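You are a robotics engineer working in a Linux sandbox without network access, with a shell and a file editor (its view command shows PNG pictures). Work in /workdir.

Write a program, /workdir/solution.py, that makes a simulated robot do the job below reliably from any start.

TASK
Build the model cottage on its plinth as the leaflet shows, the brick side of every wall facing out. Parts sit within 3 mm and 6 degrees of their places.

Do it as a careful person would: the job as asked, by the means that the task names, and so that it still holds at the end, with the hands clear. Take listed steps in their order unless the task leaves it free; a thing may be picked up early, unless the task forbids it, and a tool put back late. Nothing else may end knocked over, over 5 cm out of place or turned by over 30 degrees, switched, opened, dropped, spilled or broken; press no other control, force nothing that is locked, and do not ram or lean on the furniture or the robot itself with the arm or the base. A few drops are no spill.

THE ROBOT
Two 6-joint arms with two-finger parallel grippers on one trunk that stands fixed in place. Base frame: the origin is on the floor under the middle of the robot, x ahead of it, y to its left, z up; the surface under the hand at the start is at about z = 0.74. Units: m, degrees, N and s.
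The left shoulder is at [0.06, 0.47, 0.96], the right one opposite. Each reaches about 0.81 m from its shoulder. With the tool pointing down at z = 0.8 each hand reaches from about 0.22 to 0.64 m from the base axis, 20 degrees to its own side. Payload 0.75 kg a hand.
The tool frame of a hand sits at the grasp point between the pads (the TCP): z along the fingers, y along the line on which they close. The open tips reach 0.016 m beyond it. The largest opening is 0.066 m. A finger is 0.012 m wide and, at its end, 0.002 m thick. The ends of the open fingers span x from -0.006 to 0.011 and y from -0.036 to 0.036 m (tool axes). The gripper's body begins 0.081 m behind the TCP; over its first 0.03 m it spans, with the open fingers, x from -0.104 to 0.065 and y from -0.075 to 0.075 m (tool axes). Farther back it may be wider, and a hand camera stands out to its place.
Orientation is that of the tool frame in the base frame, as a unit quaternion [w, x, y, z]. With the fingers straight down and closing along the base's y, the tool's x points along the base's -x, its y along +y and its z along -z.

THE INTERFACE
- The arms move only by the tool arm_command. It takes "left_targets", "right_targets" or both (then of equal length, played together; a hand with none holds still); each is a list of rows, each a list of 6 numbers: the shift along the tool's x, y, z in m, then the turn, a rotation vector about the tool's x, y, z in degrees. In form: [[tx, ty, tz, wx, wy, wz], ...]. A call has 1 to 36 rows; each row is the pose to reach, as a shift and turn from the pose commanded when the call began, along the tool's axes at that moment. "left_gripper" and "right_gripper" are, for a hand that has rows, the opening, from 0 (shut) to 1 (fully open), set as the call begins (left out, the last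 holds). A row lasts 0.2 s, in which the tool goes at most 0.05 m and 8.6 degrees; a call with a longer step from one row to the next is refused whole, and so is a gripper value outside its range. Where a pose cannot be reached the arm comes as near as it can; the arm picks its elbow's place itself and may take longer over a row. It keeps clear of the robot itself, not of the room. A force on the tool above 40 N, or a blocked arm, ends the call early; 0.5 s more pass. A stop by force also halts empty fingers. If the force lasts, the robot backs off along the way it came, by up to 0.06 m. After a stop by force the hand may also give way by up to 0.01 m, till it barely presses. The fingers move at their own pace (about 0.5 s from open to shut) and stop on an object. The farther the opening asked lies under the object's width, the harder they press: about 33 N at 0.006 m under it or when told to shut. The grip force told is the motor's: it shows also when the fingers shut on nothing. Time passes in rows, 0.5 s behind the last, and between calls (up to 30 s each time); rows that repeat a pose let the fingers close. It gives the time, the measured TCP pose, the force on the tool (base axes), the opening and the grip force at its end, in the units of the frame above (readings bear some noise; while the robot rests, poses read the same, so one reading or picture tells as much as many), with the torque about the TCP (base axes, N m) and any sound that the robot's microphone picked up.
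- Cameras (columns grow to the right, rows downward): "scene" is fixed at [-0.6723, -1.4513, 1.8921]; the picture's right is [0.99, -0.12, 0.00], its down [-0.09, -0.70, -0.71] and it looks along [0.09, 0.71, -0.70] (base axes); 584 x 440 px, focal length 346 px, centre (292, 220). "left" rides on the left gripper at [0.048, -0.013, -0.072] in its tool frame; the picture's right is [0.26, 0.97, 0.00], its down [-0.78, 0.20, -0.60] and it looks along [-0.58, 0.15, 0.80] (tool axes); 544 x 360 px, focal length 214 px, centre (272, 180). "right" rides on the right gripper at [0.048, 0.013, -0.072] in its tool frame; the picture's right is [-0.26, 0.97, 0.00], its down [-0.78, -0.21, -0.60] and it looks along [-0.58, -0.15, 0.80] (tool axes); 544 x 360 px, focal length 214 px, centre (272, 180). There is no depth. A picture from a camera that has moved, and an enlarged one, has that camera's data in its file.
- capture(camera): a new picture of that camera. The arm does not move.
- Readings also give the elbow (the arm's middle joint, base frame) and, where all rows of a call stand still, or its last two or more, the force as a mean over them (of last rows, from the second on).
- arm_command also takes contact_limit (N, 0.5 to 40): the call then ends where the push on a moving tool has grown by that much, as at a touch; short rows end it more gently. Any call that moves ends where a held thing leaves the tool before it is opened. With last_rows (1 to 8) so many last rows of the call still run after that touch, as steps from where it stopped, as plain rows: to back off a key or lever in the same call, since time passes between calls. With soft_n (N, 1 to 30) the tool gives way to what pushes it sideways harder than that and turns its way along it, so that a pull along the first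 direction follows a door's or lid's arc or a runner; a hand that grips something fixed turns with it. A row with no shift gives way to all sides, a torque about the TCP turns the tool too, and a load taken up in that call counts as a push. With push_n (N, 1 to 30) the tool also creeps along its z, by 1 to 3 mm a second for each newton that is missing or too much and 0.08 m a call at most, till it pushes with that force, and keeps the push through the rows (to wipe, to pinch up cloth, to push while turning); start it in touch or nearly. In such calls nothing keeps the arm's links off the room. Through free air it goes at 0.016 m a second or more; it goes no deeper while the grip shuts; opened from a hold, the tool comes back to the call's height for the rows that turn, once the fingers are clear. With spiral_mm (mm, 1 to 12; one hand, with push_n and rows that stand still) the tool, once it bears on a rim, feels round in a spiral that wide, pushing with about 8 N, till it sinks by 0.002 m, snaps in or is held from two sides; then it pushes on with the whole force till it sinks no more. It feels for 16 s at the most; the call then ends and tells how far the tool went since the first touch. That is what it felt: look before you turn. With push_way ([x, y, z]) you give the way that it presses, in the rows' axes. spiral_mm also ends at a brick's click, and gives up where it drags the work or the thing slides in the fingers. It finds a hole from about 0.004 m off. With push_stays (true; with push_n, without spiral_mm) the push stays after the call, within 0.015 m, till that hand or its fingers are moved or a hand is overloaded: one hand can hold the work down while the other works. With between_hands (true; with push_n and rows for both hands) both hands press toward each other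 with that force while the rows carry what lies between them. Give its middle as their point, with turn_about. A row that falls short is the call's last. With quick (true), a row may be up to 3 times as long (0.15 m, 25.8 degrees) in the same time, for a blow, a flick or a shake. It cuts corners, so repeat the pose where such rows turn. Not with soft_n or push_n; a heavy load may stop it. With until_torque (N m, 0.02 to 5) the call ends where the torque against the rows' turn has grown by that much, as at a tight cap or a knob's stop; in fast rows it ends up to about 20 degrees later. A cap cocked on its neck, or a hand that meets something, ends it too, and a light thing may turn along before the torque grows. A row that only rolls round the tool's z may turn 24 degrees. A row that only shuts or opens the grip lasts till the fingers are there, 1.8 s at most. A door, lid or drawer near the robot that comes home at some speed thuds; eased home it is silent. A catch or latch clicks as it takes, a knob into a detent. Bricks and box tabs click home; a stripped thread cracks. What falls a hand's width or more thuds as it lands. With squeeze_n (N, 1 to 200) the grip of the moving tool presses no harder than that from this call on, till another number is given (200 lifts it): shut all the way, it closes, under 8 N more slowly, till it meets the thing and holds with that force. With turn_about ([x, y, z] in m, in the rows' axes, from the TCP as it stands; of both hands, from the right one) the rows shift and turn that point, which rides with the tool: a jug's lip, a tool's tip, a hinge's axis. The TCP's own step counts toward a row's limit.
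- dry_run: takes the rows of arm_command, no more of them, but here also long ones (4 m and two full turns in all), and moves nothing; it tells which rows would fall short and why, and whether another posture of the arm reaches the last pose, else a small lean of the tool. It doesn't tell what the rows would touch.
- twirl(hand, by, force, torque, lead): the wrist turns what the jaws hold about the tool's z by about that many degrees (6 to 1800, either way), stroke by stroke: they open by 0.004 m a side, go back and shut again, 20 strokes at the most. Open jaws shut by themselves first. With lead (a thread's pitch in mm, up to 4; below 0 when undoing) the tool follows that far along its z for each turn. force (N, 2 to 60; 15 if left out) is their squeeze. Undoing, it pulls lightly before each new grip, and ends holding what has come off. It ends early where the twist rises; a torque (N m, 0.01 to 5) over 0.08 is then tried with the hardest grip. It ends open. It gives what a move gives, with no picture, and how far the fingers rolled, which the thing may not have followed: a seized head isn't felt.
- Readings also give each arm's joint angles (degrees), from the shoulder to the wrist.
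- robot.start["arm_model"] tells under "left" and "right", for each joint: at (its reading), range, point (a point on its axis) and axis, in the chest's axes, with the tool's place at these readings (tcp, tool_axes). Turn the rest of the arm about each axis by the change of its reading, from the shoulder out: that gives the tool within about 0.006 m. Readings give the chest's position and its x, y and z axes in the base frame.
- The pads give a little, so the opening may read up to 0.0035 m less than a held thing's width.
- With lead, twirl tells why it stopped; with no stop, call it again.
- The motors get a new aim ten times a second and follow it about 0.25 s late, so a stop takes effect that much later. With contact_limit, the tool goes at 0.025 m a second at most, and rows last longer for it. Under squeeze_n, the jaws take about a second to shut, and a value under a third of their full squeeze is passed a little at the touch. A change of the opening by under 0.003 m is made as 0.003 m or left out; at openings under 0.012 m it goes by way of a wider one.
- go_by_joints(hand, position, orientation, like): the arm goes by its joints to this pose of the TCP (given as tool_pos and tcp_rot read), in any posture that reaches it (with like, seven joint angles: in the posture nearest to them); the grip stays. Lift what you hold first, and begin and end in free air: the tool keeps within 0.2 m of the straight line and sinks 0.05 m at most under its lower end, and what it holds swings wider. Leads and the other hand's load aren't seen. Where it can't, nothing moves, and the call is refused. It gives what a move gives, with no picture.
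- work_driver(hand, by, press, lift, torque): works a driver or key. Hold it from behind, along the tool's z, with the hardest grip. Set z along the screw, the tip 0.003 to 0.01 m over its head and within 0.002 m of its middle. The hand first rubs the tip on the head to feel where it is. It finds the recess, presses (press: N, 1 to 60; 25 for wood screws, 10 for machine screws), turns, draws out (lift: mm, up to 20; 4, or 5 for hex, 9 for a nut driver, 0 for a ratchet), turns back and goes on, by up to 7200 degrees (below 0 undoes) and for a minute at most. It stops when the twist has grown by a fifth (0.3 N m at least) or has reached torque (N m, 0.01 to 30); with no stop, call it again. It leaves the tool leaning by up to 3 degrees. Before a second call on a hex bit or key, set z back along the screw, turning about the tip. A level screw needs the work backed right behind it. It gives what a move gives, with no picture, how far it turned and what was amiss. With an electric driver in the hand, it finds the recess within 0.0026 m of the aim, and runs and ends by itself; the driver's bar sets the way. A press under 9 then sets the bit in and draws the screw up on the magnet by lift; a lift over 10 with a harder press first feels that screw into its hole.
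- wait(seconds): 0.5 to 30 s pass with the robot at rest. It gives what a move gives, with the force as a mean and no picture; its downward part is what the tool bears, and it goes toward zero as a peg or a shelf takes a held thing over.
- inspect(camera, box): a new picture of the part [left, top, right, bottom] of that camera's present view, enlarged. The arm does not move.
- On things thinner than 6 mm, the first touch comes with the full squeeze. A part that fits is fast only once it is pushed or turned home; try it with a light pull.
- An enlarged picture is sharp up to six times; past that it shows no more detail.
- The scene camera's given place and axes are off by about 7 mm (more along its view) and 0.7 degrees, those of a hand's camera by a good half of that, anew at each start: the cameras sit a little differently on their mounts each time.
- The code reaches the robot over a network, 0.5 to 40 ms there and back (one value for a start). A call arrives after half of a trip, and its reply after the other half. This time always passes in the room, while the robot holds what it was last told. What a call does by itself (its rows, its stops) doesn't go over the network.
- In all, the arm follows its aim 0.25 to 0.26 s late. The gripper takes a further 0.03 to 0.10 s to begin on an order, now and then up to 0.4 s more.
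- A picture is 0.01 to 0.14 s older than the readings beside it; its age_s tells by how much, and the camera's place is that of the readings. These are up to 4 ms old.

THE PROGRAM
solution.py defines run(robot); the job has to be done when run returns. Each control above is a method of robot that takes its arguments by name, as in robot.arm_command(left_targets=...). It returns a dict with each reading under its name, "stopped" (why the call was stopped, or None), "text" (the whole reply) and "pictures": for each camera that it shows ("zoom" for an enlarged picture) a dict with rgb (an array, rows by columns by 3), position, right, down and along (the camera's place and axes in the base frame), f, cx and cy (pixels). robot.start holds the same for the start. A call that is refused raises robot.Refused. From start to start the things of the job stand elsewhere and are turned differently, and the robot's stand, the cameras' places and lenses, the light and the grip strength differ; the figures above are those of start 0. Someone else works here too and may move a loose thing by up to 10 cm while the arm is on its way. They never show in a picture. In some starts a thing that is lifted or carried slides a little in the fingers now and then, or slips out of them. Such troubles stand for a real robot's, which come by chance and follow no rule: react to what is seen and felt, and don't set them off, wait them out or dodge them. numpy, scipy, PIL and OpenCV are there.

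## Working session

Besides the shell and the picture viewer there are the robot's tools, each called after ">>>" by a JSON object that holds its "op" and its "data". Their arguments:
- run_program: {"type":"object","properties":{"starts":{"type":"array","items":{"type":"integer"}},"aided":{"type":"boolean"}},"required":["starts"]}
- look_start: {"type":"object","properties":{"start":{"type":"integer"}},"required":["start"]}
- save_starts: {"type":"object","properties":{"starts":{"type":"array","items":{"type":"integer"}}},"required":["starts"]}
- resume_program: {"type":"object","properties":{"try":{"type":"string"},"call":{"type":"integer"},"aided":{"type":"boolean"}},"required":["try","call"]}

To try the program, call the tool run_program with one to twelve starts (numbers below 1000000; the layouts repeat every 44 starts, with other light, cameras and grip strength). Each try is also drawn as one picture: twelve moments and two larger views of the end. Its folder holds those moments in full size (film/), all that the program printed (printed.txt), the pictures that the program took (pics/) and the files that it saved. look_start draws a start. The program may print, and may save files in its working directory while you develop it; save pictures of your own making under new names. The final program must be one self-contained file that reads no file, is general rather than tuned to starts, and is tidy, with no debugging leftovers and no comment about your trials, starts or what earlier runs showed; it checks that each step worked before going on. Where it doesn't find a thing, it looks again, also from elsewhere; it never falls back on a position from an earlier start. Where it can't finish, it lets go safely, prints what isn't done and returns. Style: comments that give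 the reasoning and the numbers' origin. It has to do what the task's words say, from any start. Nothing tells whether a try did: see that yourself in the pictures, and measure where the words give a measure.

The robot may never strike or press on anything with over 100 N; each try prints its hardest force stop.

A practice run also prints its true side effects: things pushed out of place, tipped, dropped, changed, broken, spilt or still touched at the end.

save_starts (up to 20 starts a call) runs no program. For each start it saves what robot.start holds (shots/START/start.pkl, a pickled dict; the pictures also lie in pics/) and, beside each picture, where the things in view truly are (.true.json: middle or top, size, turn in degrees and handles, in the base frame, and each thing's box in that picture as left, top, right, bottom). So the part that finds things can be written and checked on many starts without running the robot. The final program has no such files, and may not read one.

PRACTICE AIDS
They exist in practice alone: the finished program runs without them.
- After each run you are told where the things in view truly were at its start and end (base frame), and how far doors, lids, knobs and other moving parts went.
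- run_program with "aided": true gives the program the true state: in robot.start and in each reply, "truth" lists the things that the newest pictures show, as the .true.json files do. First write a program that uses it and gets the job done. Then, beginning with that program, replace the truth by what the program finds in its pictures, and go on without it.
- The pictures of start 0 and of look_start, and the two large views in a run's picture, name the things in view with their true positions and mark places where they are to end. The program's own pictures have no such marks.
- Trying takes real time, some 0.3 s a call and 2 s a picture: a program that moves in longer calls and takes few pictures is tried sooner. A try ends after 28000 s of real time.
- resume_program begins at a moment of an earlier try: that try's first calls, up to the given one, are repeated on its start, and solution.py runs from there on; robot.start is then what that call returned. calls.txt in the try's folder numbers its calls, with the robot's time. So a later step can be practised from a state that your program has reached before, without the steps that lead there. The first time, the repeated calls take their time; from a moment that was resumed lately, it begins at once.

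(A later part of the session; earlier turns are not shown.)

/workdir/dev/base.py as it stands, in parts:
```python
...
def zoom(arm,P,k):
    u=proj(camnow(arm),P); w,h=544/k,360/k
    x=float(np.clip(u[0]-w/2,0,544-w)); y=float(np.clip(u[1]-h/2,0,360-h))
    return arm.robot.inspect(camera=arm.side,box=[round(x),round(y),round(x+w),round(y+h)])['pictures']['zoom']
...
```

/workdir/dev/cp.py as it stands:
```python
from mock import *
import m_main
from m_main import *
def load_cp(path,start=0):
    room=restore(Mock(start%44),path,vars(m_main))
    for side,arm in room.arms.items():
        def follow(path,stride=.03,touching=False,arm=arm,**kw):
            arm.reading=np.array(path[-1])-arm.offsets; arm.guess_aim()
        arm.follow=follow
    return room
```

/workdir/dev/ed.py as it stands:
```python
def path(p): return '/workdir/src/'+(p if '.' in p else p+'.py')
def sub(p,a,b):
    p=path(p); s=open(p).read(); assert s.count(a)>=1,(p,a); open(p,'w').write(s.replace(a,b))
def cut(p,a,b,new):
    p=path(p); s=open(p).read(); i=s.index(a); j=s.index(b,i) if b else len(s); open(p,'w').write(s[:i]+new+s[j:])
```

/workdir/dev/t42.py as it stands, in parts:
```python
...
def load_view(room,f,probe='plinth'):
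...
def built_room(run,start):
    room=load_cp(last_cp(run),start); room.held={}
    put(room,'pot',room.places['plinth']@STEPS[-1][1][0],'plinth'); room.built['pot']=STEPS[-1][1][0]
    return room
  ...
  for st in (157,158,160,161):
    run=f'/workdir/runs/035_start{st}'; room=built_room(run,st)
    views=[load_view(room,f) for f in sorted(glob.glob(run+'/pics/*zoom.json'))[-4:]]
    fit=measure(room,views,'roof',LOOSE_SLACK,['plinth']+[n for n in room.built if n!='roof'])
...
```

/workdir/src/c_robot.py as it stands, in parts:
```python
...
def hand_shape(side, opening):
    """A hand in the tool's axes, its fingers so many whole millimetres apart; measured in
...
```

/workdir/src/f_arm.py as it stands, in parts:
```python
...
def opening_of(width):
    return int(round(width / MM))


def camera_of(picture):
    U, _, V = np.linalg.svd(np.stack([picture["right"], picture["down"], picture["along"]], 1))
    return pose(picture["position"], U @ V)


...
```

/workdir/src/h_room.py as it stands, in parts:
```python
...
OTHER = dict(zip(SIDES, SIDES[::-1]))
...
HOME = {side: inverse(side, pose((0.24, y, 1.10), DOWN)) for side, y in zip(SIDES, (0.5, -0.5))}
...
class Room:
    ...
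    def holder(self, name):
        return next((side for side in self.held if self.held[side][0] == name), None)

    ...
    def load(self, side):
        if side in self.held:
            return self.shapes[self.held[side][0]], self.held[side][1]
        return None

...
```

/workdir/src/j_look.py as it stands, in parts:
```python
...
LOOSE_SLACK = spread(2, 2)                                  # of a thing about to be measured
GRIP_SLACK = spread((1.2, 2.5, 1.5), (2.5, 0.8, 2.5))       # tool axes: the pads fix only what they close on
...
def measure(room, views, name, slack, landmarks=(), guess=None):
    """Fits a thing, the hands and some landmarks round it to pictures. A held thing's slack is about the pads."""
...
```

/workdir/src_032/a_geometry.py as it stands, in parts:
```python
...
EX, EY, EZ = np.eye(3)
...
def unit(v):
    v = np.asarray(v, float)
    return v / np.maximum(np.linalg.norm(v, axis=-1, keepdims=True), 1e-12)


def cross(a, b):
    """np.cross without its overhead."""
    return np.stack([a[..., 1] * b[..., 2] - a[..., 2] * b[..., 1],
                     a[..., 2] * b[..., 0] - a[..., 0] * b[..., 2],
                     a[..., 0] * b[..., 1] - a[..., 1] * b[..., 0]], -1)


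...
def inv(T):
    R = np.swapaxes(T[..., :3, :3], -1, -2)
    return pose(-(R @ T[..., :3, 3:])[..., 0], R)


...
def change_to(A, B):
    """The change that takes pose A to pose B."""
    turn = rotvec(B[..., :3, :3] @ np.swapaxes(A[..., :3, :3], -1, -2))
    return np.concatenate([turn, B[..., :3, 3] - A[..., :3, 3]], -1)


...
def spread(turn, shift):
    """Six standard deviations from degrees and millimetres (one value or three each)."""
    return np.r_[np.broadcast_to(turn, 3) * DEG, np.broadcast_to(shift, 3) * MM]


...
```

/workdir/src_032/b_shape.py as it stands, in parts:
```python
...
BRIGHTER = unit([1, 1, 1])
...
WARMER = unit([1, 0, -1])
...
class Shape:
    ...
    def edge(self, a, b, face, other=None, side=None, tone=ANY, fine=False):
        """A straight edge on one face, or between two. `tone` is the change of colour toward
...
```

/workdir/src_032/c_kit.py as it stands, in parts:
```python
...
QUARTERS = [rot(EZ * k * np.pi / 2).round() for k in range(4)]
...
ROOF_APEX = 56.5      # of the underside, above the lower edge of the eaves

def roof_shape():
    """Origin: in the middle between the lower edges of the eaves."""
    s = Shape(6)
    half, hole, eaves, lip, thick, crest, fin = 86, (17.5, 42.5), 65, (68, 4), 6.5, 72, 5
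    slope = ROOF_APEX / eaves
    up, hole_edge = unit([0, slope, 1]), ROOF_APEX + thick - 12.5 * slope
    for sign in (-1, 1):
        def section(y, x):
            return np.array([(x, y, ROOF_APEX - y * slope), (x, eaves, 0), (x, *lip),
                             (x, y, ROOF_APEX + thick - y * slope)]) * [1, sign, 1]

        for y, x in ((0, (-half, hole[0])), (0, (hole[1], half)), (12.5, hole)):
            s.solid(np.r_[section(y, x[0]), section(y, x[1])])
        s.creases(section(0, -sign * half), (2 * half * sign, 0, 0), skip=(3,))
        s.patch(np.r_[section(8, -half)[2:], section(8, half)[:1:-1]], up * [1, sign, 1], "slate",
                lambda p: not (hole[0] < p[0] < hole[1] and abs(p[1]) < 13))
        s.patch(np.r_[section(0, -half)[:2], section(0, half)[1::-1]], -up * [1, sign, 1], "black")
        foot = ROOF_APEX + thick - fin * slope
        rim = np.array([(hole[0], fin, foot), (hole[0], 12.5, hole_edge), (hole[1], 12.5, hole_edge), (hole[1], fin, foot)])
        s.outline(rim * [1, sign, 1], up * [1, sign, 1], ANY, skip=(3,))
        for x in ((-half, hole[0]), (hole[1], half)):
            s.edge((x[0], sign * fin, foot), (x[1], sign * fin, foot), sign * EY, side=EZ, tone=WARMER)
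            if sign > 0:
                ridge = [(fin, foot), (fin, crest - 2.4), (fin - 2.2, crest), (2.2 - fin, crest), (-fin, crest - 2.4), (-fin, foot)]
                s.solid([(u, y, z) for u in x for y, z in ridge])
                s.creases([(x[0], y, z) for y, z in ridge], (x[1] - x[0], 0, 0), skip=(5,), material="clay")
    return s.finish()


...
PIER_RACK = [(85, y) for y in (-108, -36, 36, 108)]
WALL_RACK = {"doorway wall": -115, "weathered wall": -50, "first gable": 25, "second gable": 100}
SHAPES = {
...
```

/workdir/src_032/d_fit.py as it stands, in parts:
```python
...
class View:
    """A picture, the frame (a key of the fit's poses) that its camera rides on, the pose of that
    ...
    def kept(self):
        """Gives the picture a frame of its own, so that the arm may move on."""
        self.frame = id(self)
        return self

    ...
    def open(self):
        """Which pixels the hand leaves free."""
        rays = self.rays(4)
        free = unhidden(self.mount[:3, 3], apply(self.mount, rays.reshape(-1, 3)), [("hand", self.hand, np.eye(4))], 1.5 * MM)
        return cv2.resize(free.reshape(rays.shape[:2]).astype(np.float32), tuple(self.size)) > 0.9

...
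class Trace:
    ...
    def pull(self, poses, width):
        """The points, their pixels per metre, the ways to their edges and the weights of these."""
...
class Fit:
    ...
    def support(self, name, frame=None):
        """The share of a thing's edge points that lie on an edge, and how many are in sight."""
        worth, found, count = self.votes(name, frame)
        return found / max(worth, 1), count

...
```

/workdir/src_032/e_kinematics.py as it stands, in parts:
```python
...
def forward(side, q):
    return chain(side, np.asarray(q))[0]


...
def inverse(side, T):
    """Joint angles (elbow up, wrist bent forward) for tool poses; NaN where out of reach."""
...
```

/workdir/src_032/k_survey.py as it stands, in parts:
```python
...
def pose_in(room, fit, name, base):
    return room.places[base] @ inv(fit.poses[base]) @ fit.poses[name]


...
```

View /tmp/m.png

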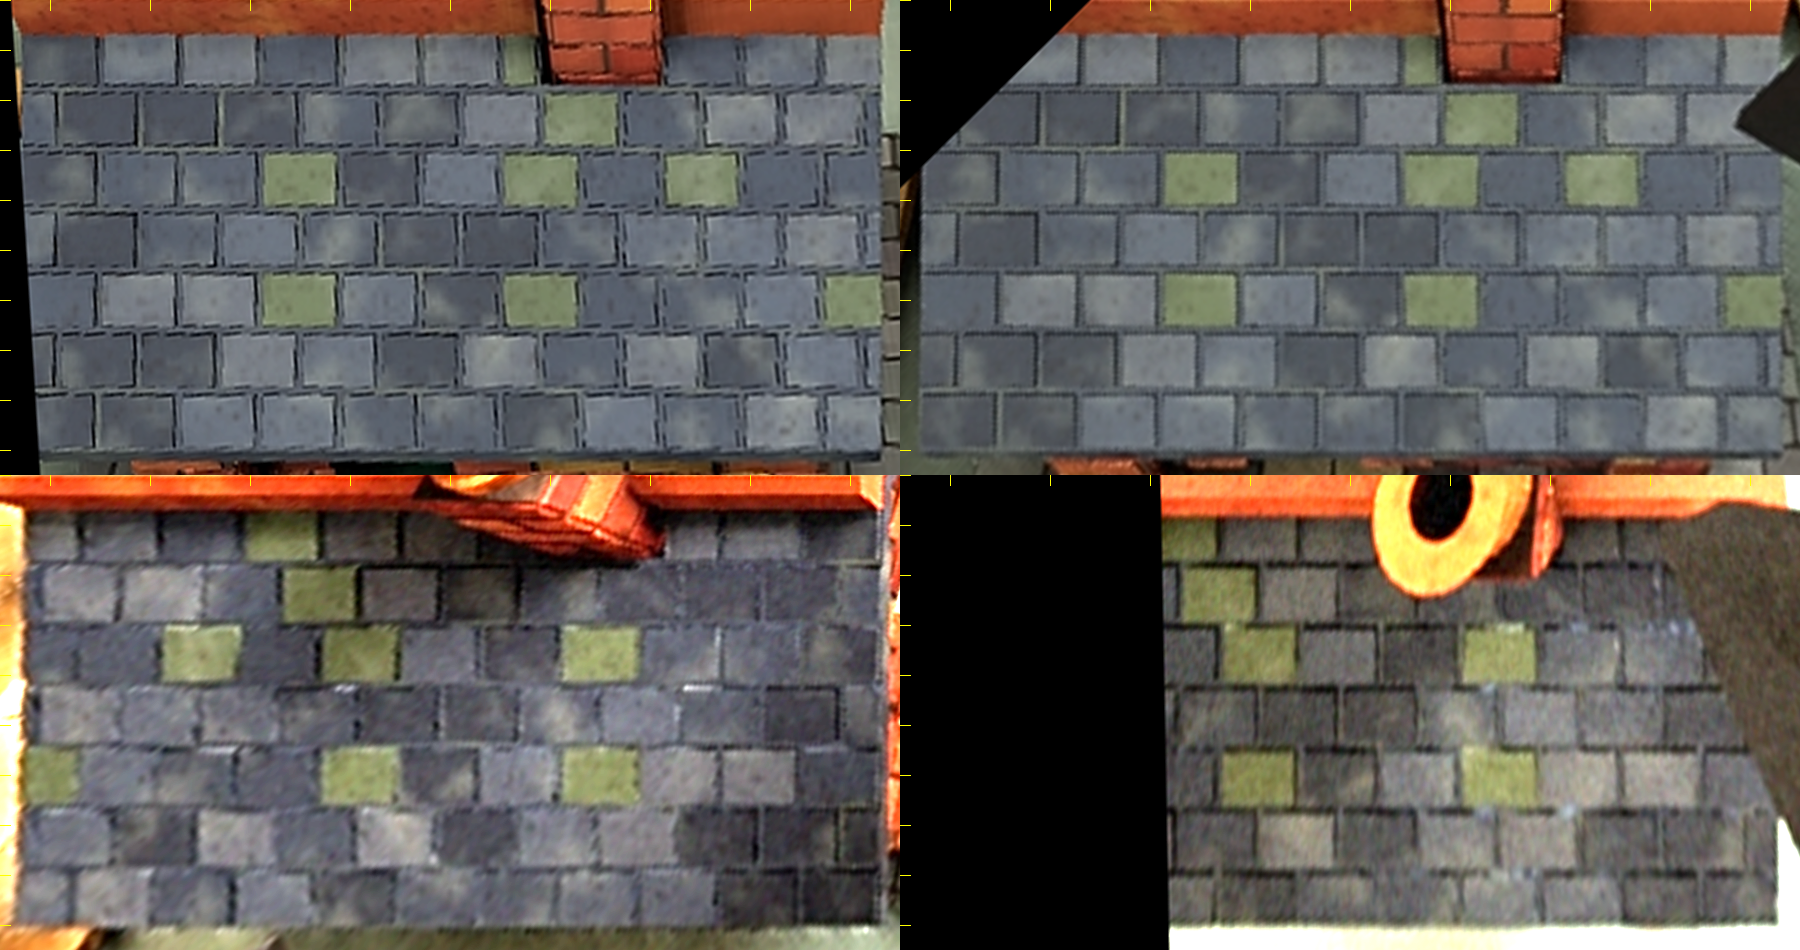

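```bash
cd /workdir/dev; sed -n 1,21p ../src/b_shape.py; cat > t44.py <<'EOF'
from t42 import *
import c_kit
truth={157:(0.444,0.05,.426,.049),158:(0.461,0.059,.443,.06),160:(0.414,0.007,.396,.008),161:(0.459,-0.081,.442,-.087),159:(0.428,-0.089,.41,-.09),163:(0.458,0.118,.439,.119),153:(0.468,-0.006,.449,-.006)}
cache='/tmp/rv.pkl'
V=pickle.load(open(cache,'rb')) if os.path.exists(cache) else {}
for st in truth:
    run=f'/workdir/runs/035_start{st}'; room=built_room(run,st)
    if st not in V:
        V[st]=[load_view(room,f) for f in sorted(glob.glob(run+'/pics/*zoom.json'))[-4:]]
    views=V[st]; t=truth[st]; d=np.array([t[0]-t[2],t[1]-t[3],0])@room.places['plinth'][:3,:3]*1e3-[0,19,0]
    P=room.places['plinth'][:3,:3]; line=''
    for v in [views]+[[v] for v in views]:
        t0=time.process_time()
        fit=measure(room,v,'roof',LOOSE_SLACK,['plinth','first gable','doorway wall'])
        c=change_to(room.places['roof'],pose_in(room,fit,'roof','plinth'))/spread(1,1)
        line+=f"{fit.support('roof')[0]:.2f}/{fit.support('roof')[1]} {(c[3:]@P).round(1)} "
    print(st,d[:2].round(1),line,flush=True)
pickle.dump(V,open(cache,'wb'))
EOF
export OMP_NUM_THREADS=1; python t44.py; cat > e.py <<'EOF'
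from ed import *
sub('c_kit','''def roof_shape():''','''def add_slates(s, turn):
    """The running bond on the front slope, or the one turned from it. Some slates are mossy."""
    down = unit([0, -65, -ROOF_APEX])
    up, mossy = np.cross(down, EX), {(1, 7), (2, 3), (2, 6), (2, 8), (4, 3), (4, 6)}
    for row, column in itertools.product(range(7), range(11)):
        middle = (16 * column - 78 - 8 * (row % 2), 0, ROOF_APEX + 6.5) + (11.8 + 12.1 * row) * down
        for side, half in ((EX, 7.3), (-EX, 7.3), (down, 5.35), (-down, 5.35)):
            moss, way = (row, column) in mossy, np.cross(up, side)
            p = middle - side * half
            if abs(p[0]) < 84 and 4.5 < p[2] < 56 and (row > 0 or abs(turn[0] @ p - 30) > 15):
                s.edge(turn @ (p - way * (1 + 4 * moss)), turn @ (p + way * (1 + 4 * moss)), turn @ up, side=turn @ side,
                       tone=WARMER if moss else BRIGHTER, fine=not moss)


def roof_shape():''')
sub('c_kit','''        foot = ROOF_APEX + thick - fin * slope
''','''        add_slates(s, QUARTERS[1 + sign])
        foot = ROOF_APEX + thick - fin * slope
''')
EOF
python e.py; python t44.py
```

```text
from a_geometry import *  # DEV

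# ----------------------------------------------------------------------------
# Shapes: what a thing looks like (edges, coloured patches) and the room it takes.
# ----------------------------------------------------------------------------
# How the logarithm of (red, green, blue) changes across an edge, toward its marked side.
BRIGHTER = unit([1, 1, 1])
BRICKIER = unit([1, 0.3, 0])
WARMER = unit([1, 0, -1])
ANY = np.zeros(3)
MATERIALS = ["table", "wood", "cobble", "floor", "brick", "mortar", "tenon", "plaster",
             "slate", "clay", "green", "black"]


class Shape:
    """Built in millimetres, kept in metres."""

    def __init__(self, pitch=4.0):
        self.pitch = pitch      # spacing of the points along edges
        self.solids, self.rounds, self._edges, self._fine, self._patches = [], [], [], [], []

157 [-1.6 -1. ] 0.71/759 [-1.7  0.   0.3] 0.71/180 [-1.5 -0.2  0.2] 0.69/219 [-2.   0.3  1. ] 0.73/207 [-0.9  0.3  1.3] 0.73/152 [-1.5 -0.6  0.6] 
158 [-1.1 -1. ] 0.73/803 [-1.2 -1.1  0.2] 0.72/229 [-1.5 -1.   0.6] 0.72/199 [-0.9 -1.   0.3] 0.75/214 [-0.4  0.5  0.4] 0.78/181 [-0.8 -1.7  0.7] 
160 [-0.2 -1. ] 0.69/983 [-0.1 -1.2 -0.1] 0.71/233 [-0.8 -1.2  0.5] 0.70/248 [ 0.4  1.1 -0.8] 0.70/250 [ 0.4 -0.6  0.7] 0.71/250 [ 0.4 -1.8  1. ] 
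161 [-1.6 -1. ] 0.68/787 [-1.3 -0.3 -0.2] 0.68/232 [-1.4 -0.4  0.4] 0.69/221 [-2.   0.1 -0.2] 0.66/212 [-1.2 -0.2  0.1] 0.73/126 [-1.6 -0.8  0.1] 
159 [-0.6 -1. ] 0.68/909 [-1.2 -0.7 -0.4] 0.75/250 [-1.6 -0.8  0.3] 0.70/248 [-0.5  0.1 -0. ] 0.61/240 [-1.  -0.5 -0.8] 0.72/183 [-2.  -1.5  0.4] 
163 [ 1.2 -0. ] 0.64/880 [ 0.2  0.1 -0. ] 0.64/218 [0.1 0.3 0.1] 0.72/168 [-0.  -0.   0.7] 0.66/250 [ 0.6 -0.   0.7] 0.60/243 [-1.   2.2 -0.9] 
153 [-0.1 -0. ] 0.68/945 [ 0.1  0.7 -0.5] 0.69/223 [ 0.3  0.3 -0.3] 0.64/247 [ 0.4  0.8 -0.6] 0.72/233 [-0.1  1.1 -0.3] 0.71/229 [1.1 1.6 0.4] 
157 [-1.6 -1. ] 0.64/1000 [-1.6 -0.   1. ] 0.63/250 [-1.4 -0.2  0.5] 0.62/250 [-1.7  0.4  1.3] 0.67/250 [-0.9  0.3  1.3] 0.66/250 [-2.  -0.7  1.9] 
158 [-1.1 -1. ] 0.65/1000 [-1.2 -1.2  0.4] 0.63/250 [-1.3 -1.   0.9] 0.65/250 [-0.8 -1.1  0.5] 0.66/250 [-0.9  0.3  0.1] 0.69/250 [-0.9 -1.8  0.7] 
160 [-0.2 -1. ] 0.62/1000 [-0.2 -1.5  0.1] 0.64/250 [-0.8 -1.3  0.6] 0.64/250 [ 0.3 -1.  -0.8] 0.61/250 [ 0.3 -0.6  0.7] 0.64/250 [-0.1 -2.   1.1] 
161 [-1.6 -1. ] 0.60/1000 [-1.3 -0.5  0.1] 0.60/250 [-1.2 -0.5  0.7] 0.61/250 [-0.6 -0.4 -0.4] 0.59/250 [-1.6 -0.6 -0.1] 0.61/250 [-1.4 -0.9  0.6] 
159 [-0.6 -1. ] 0.60/1000 [-1.3 -0.8 -0.2] 0.67/250 [-1.3 -0.9  0.4] 0.60/250 [-0.8 -0.1 -0.2] 0.57/250 [-1.1 -1.2 -0.8] 0.62/250 [-1.7 -1.7  0.6] 
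163 [ 1.2 -0. ] 0.58/1000 [ 0.2 -0.   0.1] 0.58/250 [0.4 0.2 0.3] 0.61/250 [0.2 0.  0.9] 0.60/250 [ 0.7 -0.2  0.8] 0.56/250 [-0.7  0.2 -1.2] 
153 [-0.1 -0. ] 0.63/1000 [ 0.3  0.5 -0.3] 0.63/250 [ 0.6  0.2 -0.3] 0.61/250 [ 0.3  0.1 -0.3] 0.66/250 [0.2 0.9 0.1] 0.63/250 [1.4 1.  0.6] 
```

```bash
cd /workdir/dev; ls ../runs/036_start108/pics | grep json | tr '\n' ' '; grep -c . ../runs/036_start108/calls.txt; cat > t45.py <<'EOF'
from t42 import *
import c_kit
def trial(run,cpn,files,st,label):
    room=load_cp(f'{run}/cp/{cpn}.pkl',st); side=room.holder('roof'); views=[]
    for k,f in enumerate(files):
        d=json.load(open(f)); d['rgb']=np.array(Image.open(f[:-5]+'.png').convert('RGB'))
        s=OTHER[side] if k else side; a=room.arms[s]; a.reading=inverse(s,camera_of(d)@inv(a.told_mount)); a.bias=np.eye(4)
        if k: a.width=.066
        views.append(View(d,s,forward(s,a.q),a.mount,hand_shape(s,opening_of(a.width))))
        if k: views[-1].kept()
    room.arms[OTHER[side]].reading=HOME[OTHER[side]]
    for slates in (0,1):
        saved=c_kit.add_slates
        if not slates: c_kit.add_slates=lambda *a:None
        room.shapes['roof']=c_kit.roof_shape(); c_kit.add_slates=saved; line=''
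        for v in [views]+[[views[0],w] for w in views[1:]]:
          for rep in range(2):
            fit=measure(room,v,'roof',GRIP_SLACK,['plinth',*room.built])
            T=inv(fit.poses['plinth'])@fit.poses['roof']
            line+=f"{fit.support('roof')[0]:.2f} {(T[:3,3]*1e3-[0,19,124.5]).round(1)} "
          line+='| '
        print(label,slates,line,flush=True)
def pics(run,cpn): return [f for f in sorted(glob.glob(run+'/pics/*zoom.json')) if int(f.split('/')[-1][:3])>cpn]
run='/workdir/runs/036_start108'; trial('/workdir/runs/035_start108',492,sorted(glob.glob(run+'/pics/*zoom.json'))[-7:-4],108,'036')
run='/workdir/runs/035_start108'; trial(run,492,pics(run,492)[2:6],108,'108')
run='/workdir/runs/035_start163'; trial(run,489,pics(run,489)[:3],163,'163')
EOF
OMP_NUM_THREADS=1 python t45.py
```

```text
550_zoom.json 551_zoom.json 553_zoom.json 557_zoom.json 558_zoom.json 564_zoom.json 565_zoom.json 512
036 0 0.62 [ 0.3 -0.3 -2.8] 0.63 [ 0.2 -5.4 -2.4] | 0.67 [-0.1 -5.  -2.2] 0.67 [-0.9 -3.1 -2.8] | 0.67 [-0.1 -1.2  0.9] 0.67 [-0.  -1.4  0.9] | 
036 1 0.59 [-0.1 -1.6 -0.6] 0.59 [-0.2 -1.7 -0.7] | 0.61 [-0.2 -1.5 -2.7] 0.61 [-0.2 -1.5 -2.7] | 0.62 [-1.2 -1.4  1.1] 0.62 [-0.9 -1.5  0.9] | 
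numpy/linalg/_linalg.py:2431: RuntimeWarning: invalid value encountered in det
  r = _umath_linalg.det(a, signature=signature)
Traceback (most recent call last):
  File "/workdir/dev/t45.py", line 25, in <module>
    run='/workdir/runs/035_start108'; trial(run,492,pics(run,492)[2:6],108,'108')
                                      ~~~~~^^^^^^^^^^^^^^^^^^^^^^^^^^^^^^^^^^^^^^
  File "/workdir/dev/t45.py", line 18, in trial
    fit=measure(room,v,'roof',GRIP_SLACK,['plinth',*room.built])
  File "/workdir/src/j_look.py", line 70, in measure
    return Fit(views, poses, priors, {n: shape for n, shape, _ in bodies}, [name, *landmarks]).hunt()
           ~~~~~~~~~~~~~~~~~~~~~~~~~~~~~~~~~~~~~~~~~~~~~~~~~~~~~~~~~~~~~~~~~~~~~~~~~~~~~~~~~~~~~~~~^^
  File "/workdir/src/d_fit.py", line 297, in hunt
    for change in start.leaps(0.5 if k else 1, 1.6 + 0.2 * k)), key=Fit.merit)
                  ~~~~~~~~~~~^^^^^^^^^^^^^^^^^^^^^^^^^^^^^^^^
  File "/workdir/src/d_fit.py", line 250, in leaps
    P, r = self.prior_terms()
           ~~~~~~~~~~~~~~~~^^
  File "/workdir/src/d_fit.py", line 216, in prior_terms
    return np.concatenate(W @ J), (W @ change_to(is_at, due)[:, :, None]).ravel()
                                       ~~~~~~~~~^^^^^^^^^^^^
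  File "/workdir/src/a_geometry.py", line 81, in change_to
    turn = rotvec(B[..., :3, :3] @ np.swapaxes(A[..., :3, :3], -1, -2))
  File "/workdir/src/a_geometry.py", line 47, in rotvec
    return Rotation.from_matrix(R).as_rotvec()
           ~~~~~~~~~~~~~~~~~~~~^^^
  File "scipy/spatial/transform/_rotation.pyx", line 1159, in scipy.spatial.transform._rotation.Rotation.from_matrix
numpy.linalg.LinAlgError: SVD did not converge
```

```bash
cd /workdir/dev; cat > e.py <<'EOF'
from ed import *
cut('c_kit','def add_slates','def roof_shape','''def add_slates(s, turn):
    """The running bond on the front slope, or the one turned from it. Mossy slates stand out; the
    joints of the others are faint, so only every third one counts."""
    down = unit([0, -65, -ROOF_APEX])
    up, mossy = np.cross(down, EX), {(1, 7), (2, 3), (2, 6), (2, 8), (4, 3), (4, 6)}
    for row, column in itertools.product(range(7), range(11)):
        middle, moss = (16 * column - 78 - 8 * (row % 2), 0, ROOF_APEX + 6.5) + (11.8 + 12.1 * row) * down, (row, column) in mossy
        for side, half in ((EX, 7.3), (-EX, 7.3), (down, 5.35), (-down, 5.35)) if moss or (row + column) % 3 == 0 else ():
            p, way = middle - side * half, np.cross(up, side) * (1 + 4 * moss)
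            if abs(p[0]) < 84 and 4.5 < p[2] < 56 and (row > 0 or abs(turn[0] @ p - 30) > 15):
                s.edge(turn @ (p - way), turn @ (p + way), turn @ up, side=turn @ side, tone=WARMER if moss else BRIGHTER, fine=not moss)


''')
EOF
python e.py; export OMP_NUM_THREADS=1; sed -i '/^run=.\/workdir\/runs\/035/d' t45.py; python t45.py & python t44.py; wait
```

```text
157 [-1.6 -1. ] 0.64/1000 [-1.7 -0.   0.4] 0.64/250 [-1.4 -0.3  0.2] 0.61/250 [-1.9  0.3  1.2] 0.66/250 [-0.8  0.3  1.2] 0.67/250 [-1.8 -0.6  1.7] 
158 [-1.1 -1. ] 0.66/1000 [-1.2 -1.1  0.2] 0.62/250 [-1.5 -1.   0.9] 0.66/250 [-0.7 -1.   0.5] 0.68/250 [-0.5  0.4  0.3] 0.71/250 [-0.9 -1.7  0.8] 
160 [-0.2 -1. ] 0.62/1000 [-0.1 -1.3 -0. ] 0.62/250 [-0.5 -1.2  0.4] 0.64/250 [ 0.5  0.6 -0.8] 0.63/250 [ 0.4 -0.6  0.7] 0.64/250 [-0.  -1.8  0.8] 
161 [-1.6 -1. ] 0.61/1000 [-1.2 -0.5 -0. ] 0.59/250 [-1.2 -0.4  0.6] 0.62/250 [-1.3 -0.2 -0.3] 0.60/250 [-1.2 -0.6  0.1] 0.63/250 [-1.5 -0.9  0. ] 
159 [-0.6 -1. ] 0.62/1000 [-1.2 -0.8 -0.3] 0.67/250 [-1.4 -0.8  0.3] 0.61/250 [-0.6 -0.  -0.1] 0.58/250 [-0.7 -1.2 -0.5] 0.64/250 [-1.9 -1.6  0.4] 
036 0 0.62 [ 0.3 -0.3 -2.8] 0.63 [ 0.2 -5.4 -2.4] | 0.67 [-0.1 -5.  -2.2] 0.67 [-0.9 -3.1 -2.8] | 0.67 [-0.1 -1.2  0.9] 0.67 [-0.  -1.4  0.9] | 
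163 [ 1.2 -0. ] 0.59/1000 [0.1 0.  0.1] 0.59/250 [0.1 0.2 0.2] 0.63/250 [0.2 0.1 0.9] 0.60/250 [ 0.6 -0.2  0.7] 0.57/250 [-0.8  0.2 -1.3] 
153 [-0.1 -0. ] 0.63/1000 [ 0.2  0.6 -0.4] 0.63/250 [ 0.7  0.2 -0.4] 0.62/250 [ 0.4  0.4 -0.6] 0.66/250 [-0.   1.  -0.2] 0.67/250 [1.8 1.  0.7] 
036 1 0.56 [-0.1 -1.7 -0.8] 0.56 [-0.2 -1.8 -0.8] | 0.58 [-0.3 -1.4 -2.8] 0.59 [-0.2 -1.2 -2.9] | 0.59 [-0.6 -1.5  0.9] 0.59 [-0.8 -1.4  1.1] | 
```

```bash
cd /workdir/dev; cat > t46.py <<'EOF'
from t42 import *
V=pickle.load(open('/tmp/rv.pkl','rb'))
for st in (157,161,163,159):
    room=built_room(f'/workdir/runs/035_start{st}',st)
    fit=measure(room,V[st],'roof',LOOSE_SLACK,['plinth','first gable','doorway wall']); acc={}
    for t in fit.traces:
        if t.name=='roof':
            _,_,gap,w=t.pull(fit.poses,1.8); w=w/t.worth
            for e,g,x in zip(t.E,gap,w):
                k='any' if not e[3].any() else 'bright' if e[3][1]>0.1 else 'foot' if e[2][2]>0.99 else 'moss'
                acc.setdefault(k,[]).append((x,g))
    print(st,{k:(len(v),np.mean(v,0)[0].round(2),np.median(v,0)[1].round(2)) for k,v in acc.items()})
EOF
OMP_NUM_THREADS=1 python t46.py
```

```text
157 {'any': (564, 0.7, -0.08), 'moss': (247, 0.54, -0.5), 'bright': (165, 0.51, 0.67), 'foot': (24, 0.86, -0.13)}
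161 {'any': (571, 0.67, -0.02), 'moss': (221, 0.49, -0.59), 'bright': (172, 0.46, 0.54), 'foot': (36, 0.75, -0.08)}
163 {'any': (609, 0.62, -0.09), 'bright': (151, 0.48, 0.62), 'moss': (190, 0.49, -0.66), 'foot': (50, 0.79, -0.22)}
159 {'any': (604, 0.67, -0.08), 'moss': (221, 0.56, -0.47), 'bright': (134, 0.4, 0.36), 'foot': (41, 0.76, 0.19)}
```

```bash
cd /workdir/dev; cat > e.py <<'EOF'
from ed import *
sub('c_kit','((EX, 7.3), (-EX, 7.3), (down, 5.35), (-down, 5.35))','((EX, 8), (-EX, 8), (down, 6.05), (-down, 6.05))')
sub('c_kit','p, way = middle - side * half, np.cross','p, way = middle - side * (half - (0.3 if moss else 1.05)), np.cross')
EOF
python e.py; export OMP_NUM_THREADS=1;  python t45.py & python t46.py; wait
```

```text
157 {'any': (567, 0.7, -0.1), 'moss': (247, 0.6, -0.04), 'bright': (162, 0.58, 0.23), 'foot': (24, 0.85, -0.14)}
161 {'any': (571, 0.66, 0.01), 'moss': (222, 0.54, -0.08), 'bright': (171, 0.5, 0.13), 'foot': (36, 0.74, -0.14)}
163 {'any': (608, 0.62, -0.09), 'bright': (151, 0.51, 0.2), 'moss': (191, 0.56, -0.14), 'foot': (50, 0.79, -0.25)}
159 {'any': (602, 0.66, -0.09), 'moss': (222, 0.61, -0.03), 'bright': (135, 0.45, 0.18), 'foot': (41, 0.76, 0.1)}
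036 0 0.62 [ 0.3 -0.3 -2.8] 0.63 [ 0.2 -5.4 -2.4] | 0.67 [-0.1 -5.  -2.2] 0.67 [-0.9 -3.1 -2.8] | 0.67 [-0.1 -1.2  0.9] 0.67 [-0.  -1.4  0.9] | 
036 1 0.59 [-0.1 -1.7 -0.7] 0.58 [-0.1 -1.7 -0.8] | 0.60 [-0.2 -1.4 -2.8] 0.61 [-0.1 -1.2 -2.9] | 0.61 [-1.1 -1.4  1. ] 0.61 [-0.8 -1.3  0.9] | 
```

```bash
cd /workdir/runs; for f in */log.txt; do grep -H -B3 -E "TROUBLE.*(has left|has shifted)" $f | grep -vE "^--" | cut -c1-150; done | tail -70; echo; ls -d 0[23]* | wc -l; grep -l "before pot" */log.txt | wc -l
```

```text
026_start13/log.txt-[ 542   83]   fit19 pier 1 [('r', 0.8, 204), ('l', 0.7, 195)] {'plinth': 0.77, 'stack': 0.65} moved [-0.62  0.52 -0.81 -0.41  2.91
026_start13/log.txt-[ 542   83]    doubt 0.27
026_start13/log.txt-[ 542   83] hover pier 1 lean [0. 0. 0.] [-0.78  0.73 -0.54 -1.48  3.75 -2.53]
026_start13/log.txt:[ 542   83] TROUBLE the pier 1 has shifted in the hand
026_start6/log.txt-[1815  254]   fit88 roof [('r', 0.72, 201)] {'roof bo': 0.62} moved [ 0.81  0.39 -0.05 -0.12  0.05 -0.88]
026_start6/log.txt-[1818  254] close roof [-0.04  0.16  0.1  -1.64  0.62 -1.69] [ 0.3 -0.4  2.3]
026_start6/log.txt-[1824  254] REPLY 492 ['stopped in row 7 (right hand): the held thing left the tool; the commanded pose is now the measured one']
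026_start6/log.txt:[1824  254] TROUBLE the roof has left the right hand
028_start19/log.txt-[3987  717]   fit151 roof [('l', 0.73, 151), ('1', 0.57, 150), ('1', 0.56, 111), ('r', 0.51, 173)] {'plinth': 0.7, 'stack': 0.66, 
028_start19/log.txt-[3987  717]    doubt 0.85 lead 0.59
028_start19/log.txt-[3987  717] hover roof lean [-2.58  3.44 -0.  ] [-1.68  1.14 -0.68  4.46  0.07  6.46]
028_start19/log.txt:[3987  717] TROUBLE the roof has shifted in the hand
029_start85/log.txt-[1084  165]   fit20 pier 4 [('r', 0.7, 165), ('l', 0.7, 182)] {'plinth': 0.74, 'stack': 0.64} moved [ -0.87  -0.16 -90.55   0.28  
029_start85/log.txt-[1084  165]    doubt 0.26 rivals 0
029_start85/log.txt-[1084  165] hover pier 4 lean [0. 0. 0.] [ -0.5   -0.59 -90.66   0.86   6.94   7.28]
029_start85/log.txt:[1084  165] TROUBLE the pier 4 has shifted in the hand
029_start85/log.txt-[3185  586] lifted roof 0.0093 [ 1.   0.2 -4.1]
029_start85/log.txt-[3185  586] checkpoint 573 holding roof
029_start85/log.txt-[3199  587] REPLY 575 ['stopped in row 6 (right hand): the held thing left the tool; the commanded pose is now the measured one']
029_start85/log.txt:[3199  587] TROUBLE the roof has left the right hand
032_start100/log.txt-[2095  422]   fit47 pier 2 [('l', 0.45, 112), ('1', 0.46, 147), ('1', 0.58, 125), ('r', 0.47, 163)] {'plinth': 0.67, 'door': 0.63
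032_start100/log.txt-[2095  422]    doubt 0.33 rivals 0
032_start100/log.txt-[2095  422] hover pier 2 lean [0. 0. 0.] [  1.91   0.91 -89.51   3.76   1.24   7.38]
032_start100/log.txt:[2095  422] TROUBLE the pier 2 has shifted in the hand
032_start102/log.txt-[1932  372] lifted first gable 0.0048 [-0.1 -0.5 -3.6]
032_start102/log.txt-[1932  372] checkpoint 278 holding first gable
032_start102/log.txt-[1934  372] REPLY 279 ['stopped in row 6 (left hand): the held thing left the tool; the commanded pose is now the measured one']
032_start102/log.txt:[1934  372] TROUBLE the first gable has left the left hand
032_start103/log.txt-[2884  513] close roof [-0.09  0.26  0.04 -2.27  0.81 -2.18] [-1.1 -0.5  0.7]
032_start103/log.txt-[2887  513] close roof [-0.29  0.37 -0.09 -0.44 -1.29 -1.95] [1.8 1.2 0.9]
032_start103/log.txt-[2890  513] REPLY 496 ['stopped in row 6 (right hand): the held thing left the tool; the commanded pose is now the measured one']
032_start103/log.txt:[2890  513] TROUBLE the roof has left the right hand
032_start110/log.txt-[ 992  172]   fit22 pier 2 [('r', 0.75, 132), ('1', 0.73, 191), ('l', 0.61, 194)] {'plinth': 0.76, 'stack': 0.66} moved [ 0.24  0
032_start110/log.txt-[ 993  172]    doubt 0.23 rivals 0
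032_start110/log.txt-[ 993  172] hover pier 2 lean [0. 0. 0.] [ 0.11  0.11 -2.42 -2.01 -0.07 -3.29]
032_start110/log.txt:[ 993  172] TROUBLE the pier 2 has shifted in the hand
032_start96/log.txt-[2141  359] lifted weathered wall 0.0048 [-0.7  0.  -2.7]
032_start96/log.txt-[2141  359] checkpoint 366 holding weathered wall
032_start96/log.txt-[2158  360] REPLY 368 ['stopped in row 11 (left hand): the held thing left the tool; the commanded pose is now the measured one']
032_start96/log.txt:[2158  360] TROUBLE the weathered wall has left the left hand
032_start99/log.txt-[ 663  140]   fit12 door [('r', 0.81, 49), ('l', 0.67, 146)] {'plinth': 0.77} moved [ 8.91 -1.48  0.3   0.51  9.31  3.18]
032_start99/log.txt-[ 663  140]    doubt 0.4 rivals 0
032_start99/log.txt-[ 663  140] hover door lean [0. 0. 0.] [ 8.87 -1.77  0.28  1.96  8.78  1.06]
032_start99/log.txt:[ 663  140] TROUBLE the door has shifted in the hand

64
29
```

```bash
cd /workdir; ls; ls src dev; wc -l src/*; cat dev/make.py; ls runs | tail -12
```

```text
dev
pics
runs
shots
solution.py
src
src_032
start0
dev:
__pycache__
base.py
cp.py
devlog.py
e.py
ed.py
fitset.pkl
fs.py
fs2.py
fs3.py
h1.py
lf.py
log.txt
make.py
mkset.py
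mock.py
mont.py
plinth_tex.png
probe.pkl
r1.py
r2.py
resume.txt
s1.py
sol_build_dev.py
sv.py
sv2.py
t1.py
t10.py
t11.py
t12.py
t13.py
t14.py
t15.py
t16.py
t17.py
t18.py
t19.py
t2.py
t20.py
t21.py
t22.py
t23.py
t24.py
t25.py
t26.py
t27.py
t28.py
t29.py
t3.py
t30.py
t31.py
t32.py
t33.py
t34.py
t35.py
t36.py
t37.py
t38.py
t39.py
t4.py
t40.py
t41.py
t42.py
t43.py
t44.py
t45.py
t46.py
t5.py
t6.py
t7.py
t8.py
t9.py
truth.py
u1.py
u2.py
u3.py
u4.py
u5.py
u6.py
u7.py
util.py
world.py

src:
__pycache__
a_geometry.py
b_shape.py
c_kit.py
c_robot.py
d_fit.py
e_kinematics.py
f_arm.py
g_plinth.py
h_room.py
head.txt
i_plan.py
j_look.py
j_search.py
k_survey.py
l_build.py
m_main.py
      0 src/__pycache__
    177 src/a_geometry.py
    115 src/b_shape.py
    307 src/c_kit.py
     43 src/c_robot.py
    327 src/d_fit.py
     71 src/e_kinematics.py
    172 src/f_arm.py
     53 src/g_plinth.py
    266 src/h_room.py
      8 src/head.txt
    240 src/i_plan.py
    188 src/j_look.py
    267 src/j_search.py
    231 src/k_survey.py
    293 src/l_build.py
    131 src/m_main.py
   2889 total
"""concatenates src into solution.py; 'dev' keeps the logging"""
import sys,glob,re
dev='dev' in sys.argv
out=[]
for f in sorted(glob.glob('/workdir/src/?_*.py')):
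    pass
order='a_geometry b_shape c_kit c_robot d_fit e_kinematics f_arm g_plinth h_room i_plan j_look j_search k_survey l_build m_main'.split()
for n in order:
    L=open(f'/workdir/src/{n}.py').read().split('\n')
    L=[l for l in L if not(l.endswith('# DEV') and (l.startswith('from ') or not dev))]
    if dev: L=[l for l in L if l!='    room = Room(robot)']
    out.append('\n'.join(L).strip('\n'))
head=open('/workdir/src/head.txt').read()
if dev: head+="import sys; sys.path[:0]=['/workdir/dev','/workdir/src']\nfrom devlog import *\n"
open(sys.argv[2] if len(sys.argv)>2 else '/workdir/solution.py','w').write(head+'\n\n\n'.join(out)+'\n')
032_start99
033_start108
034_start0
035_start108
035_start153
035_start157
035_start158
035_start159
035_start160
035_start161
035_start163
036_start108wc: src/__pycache__: Is a directory
```

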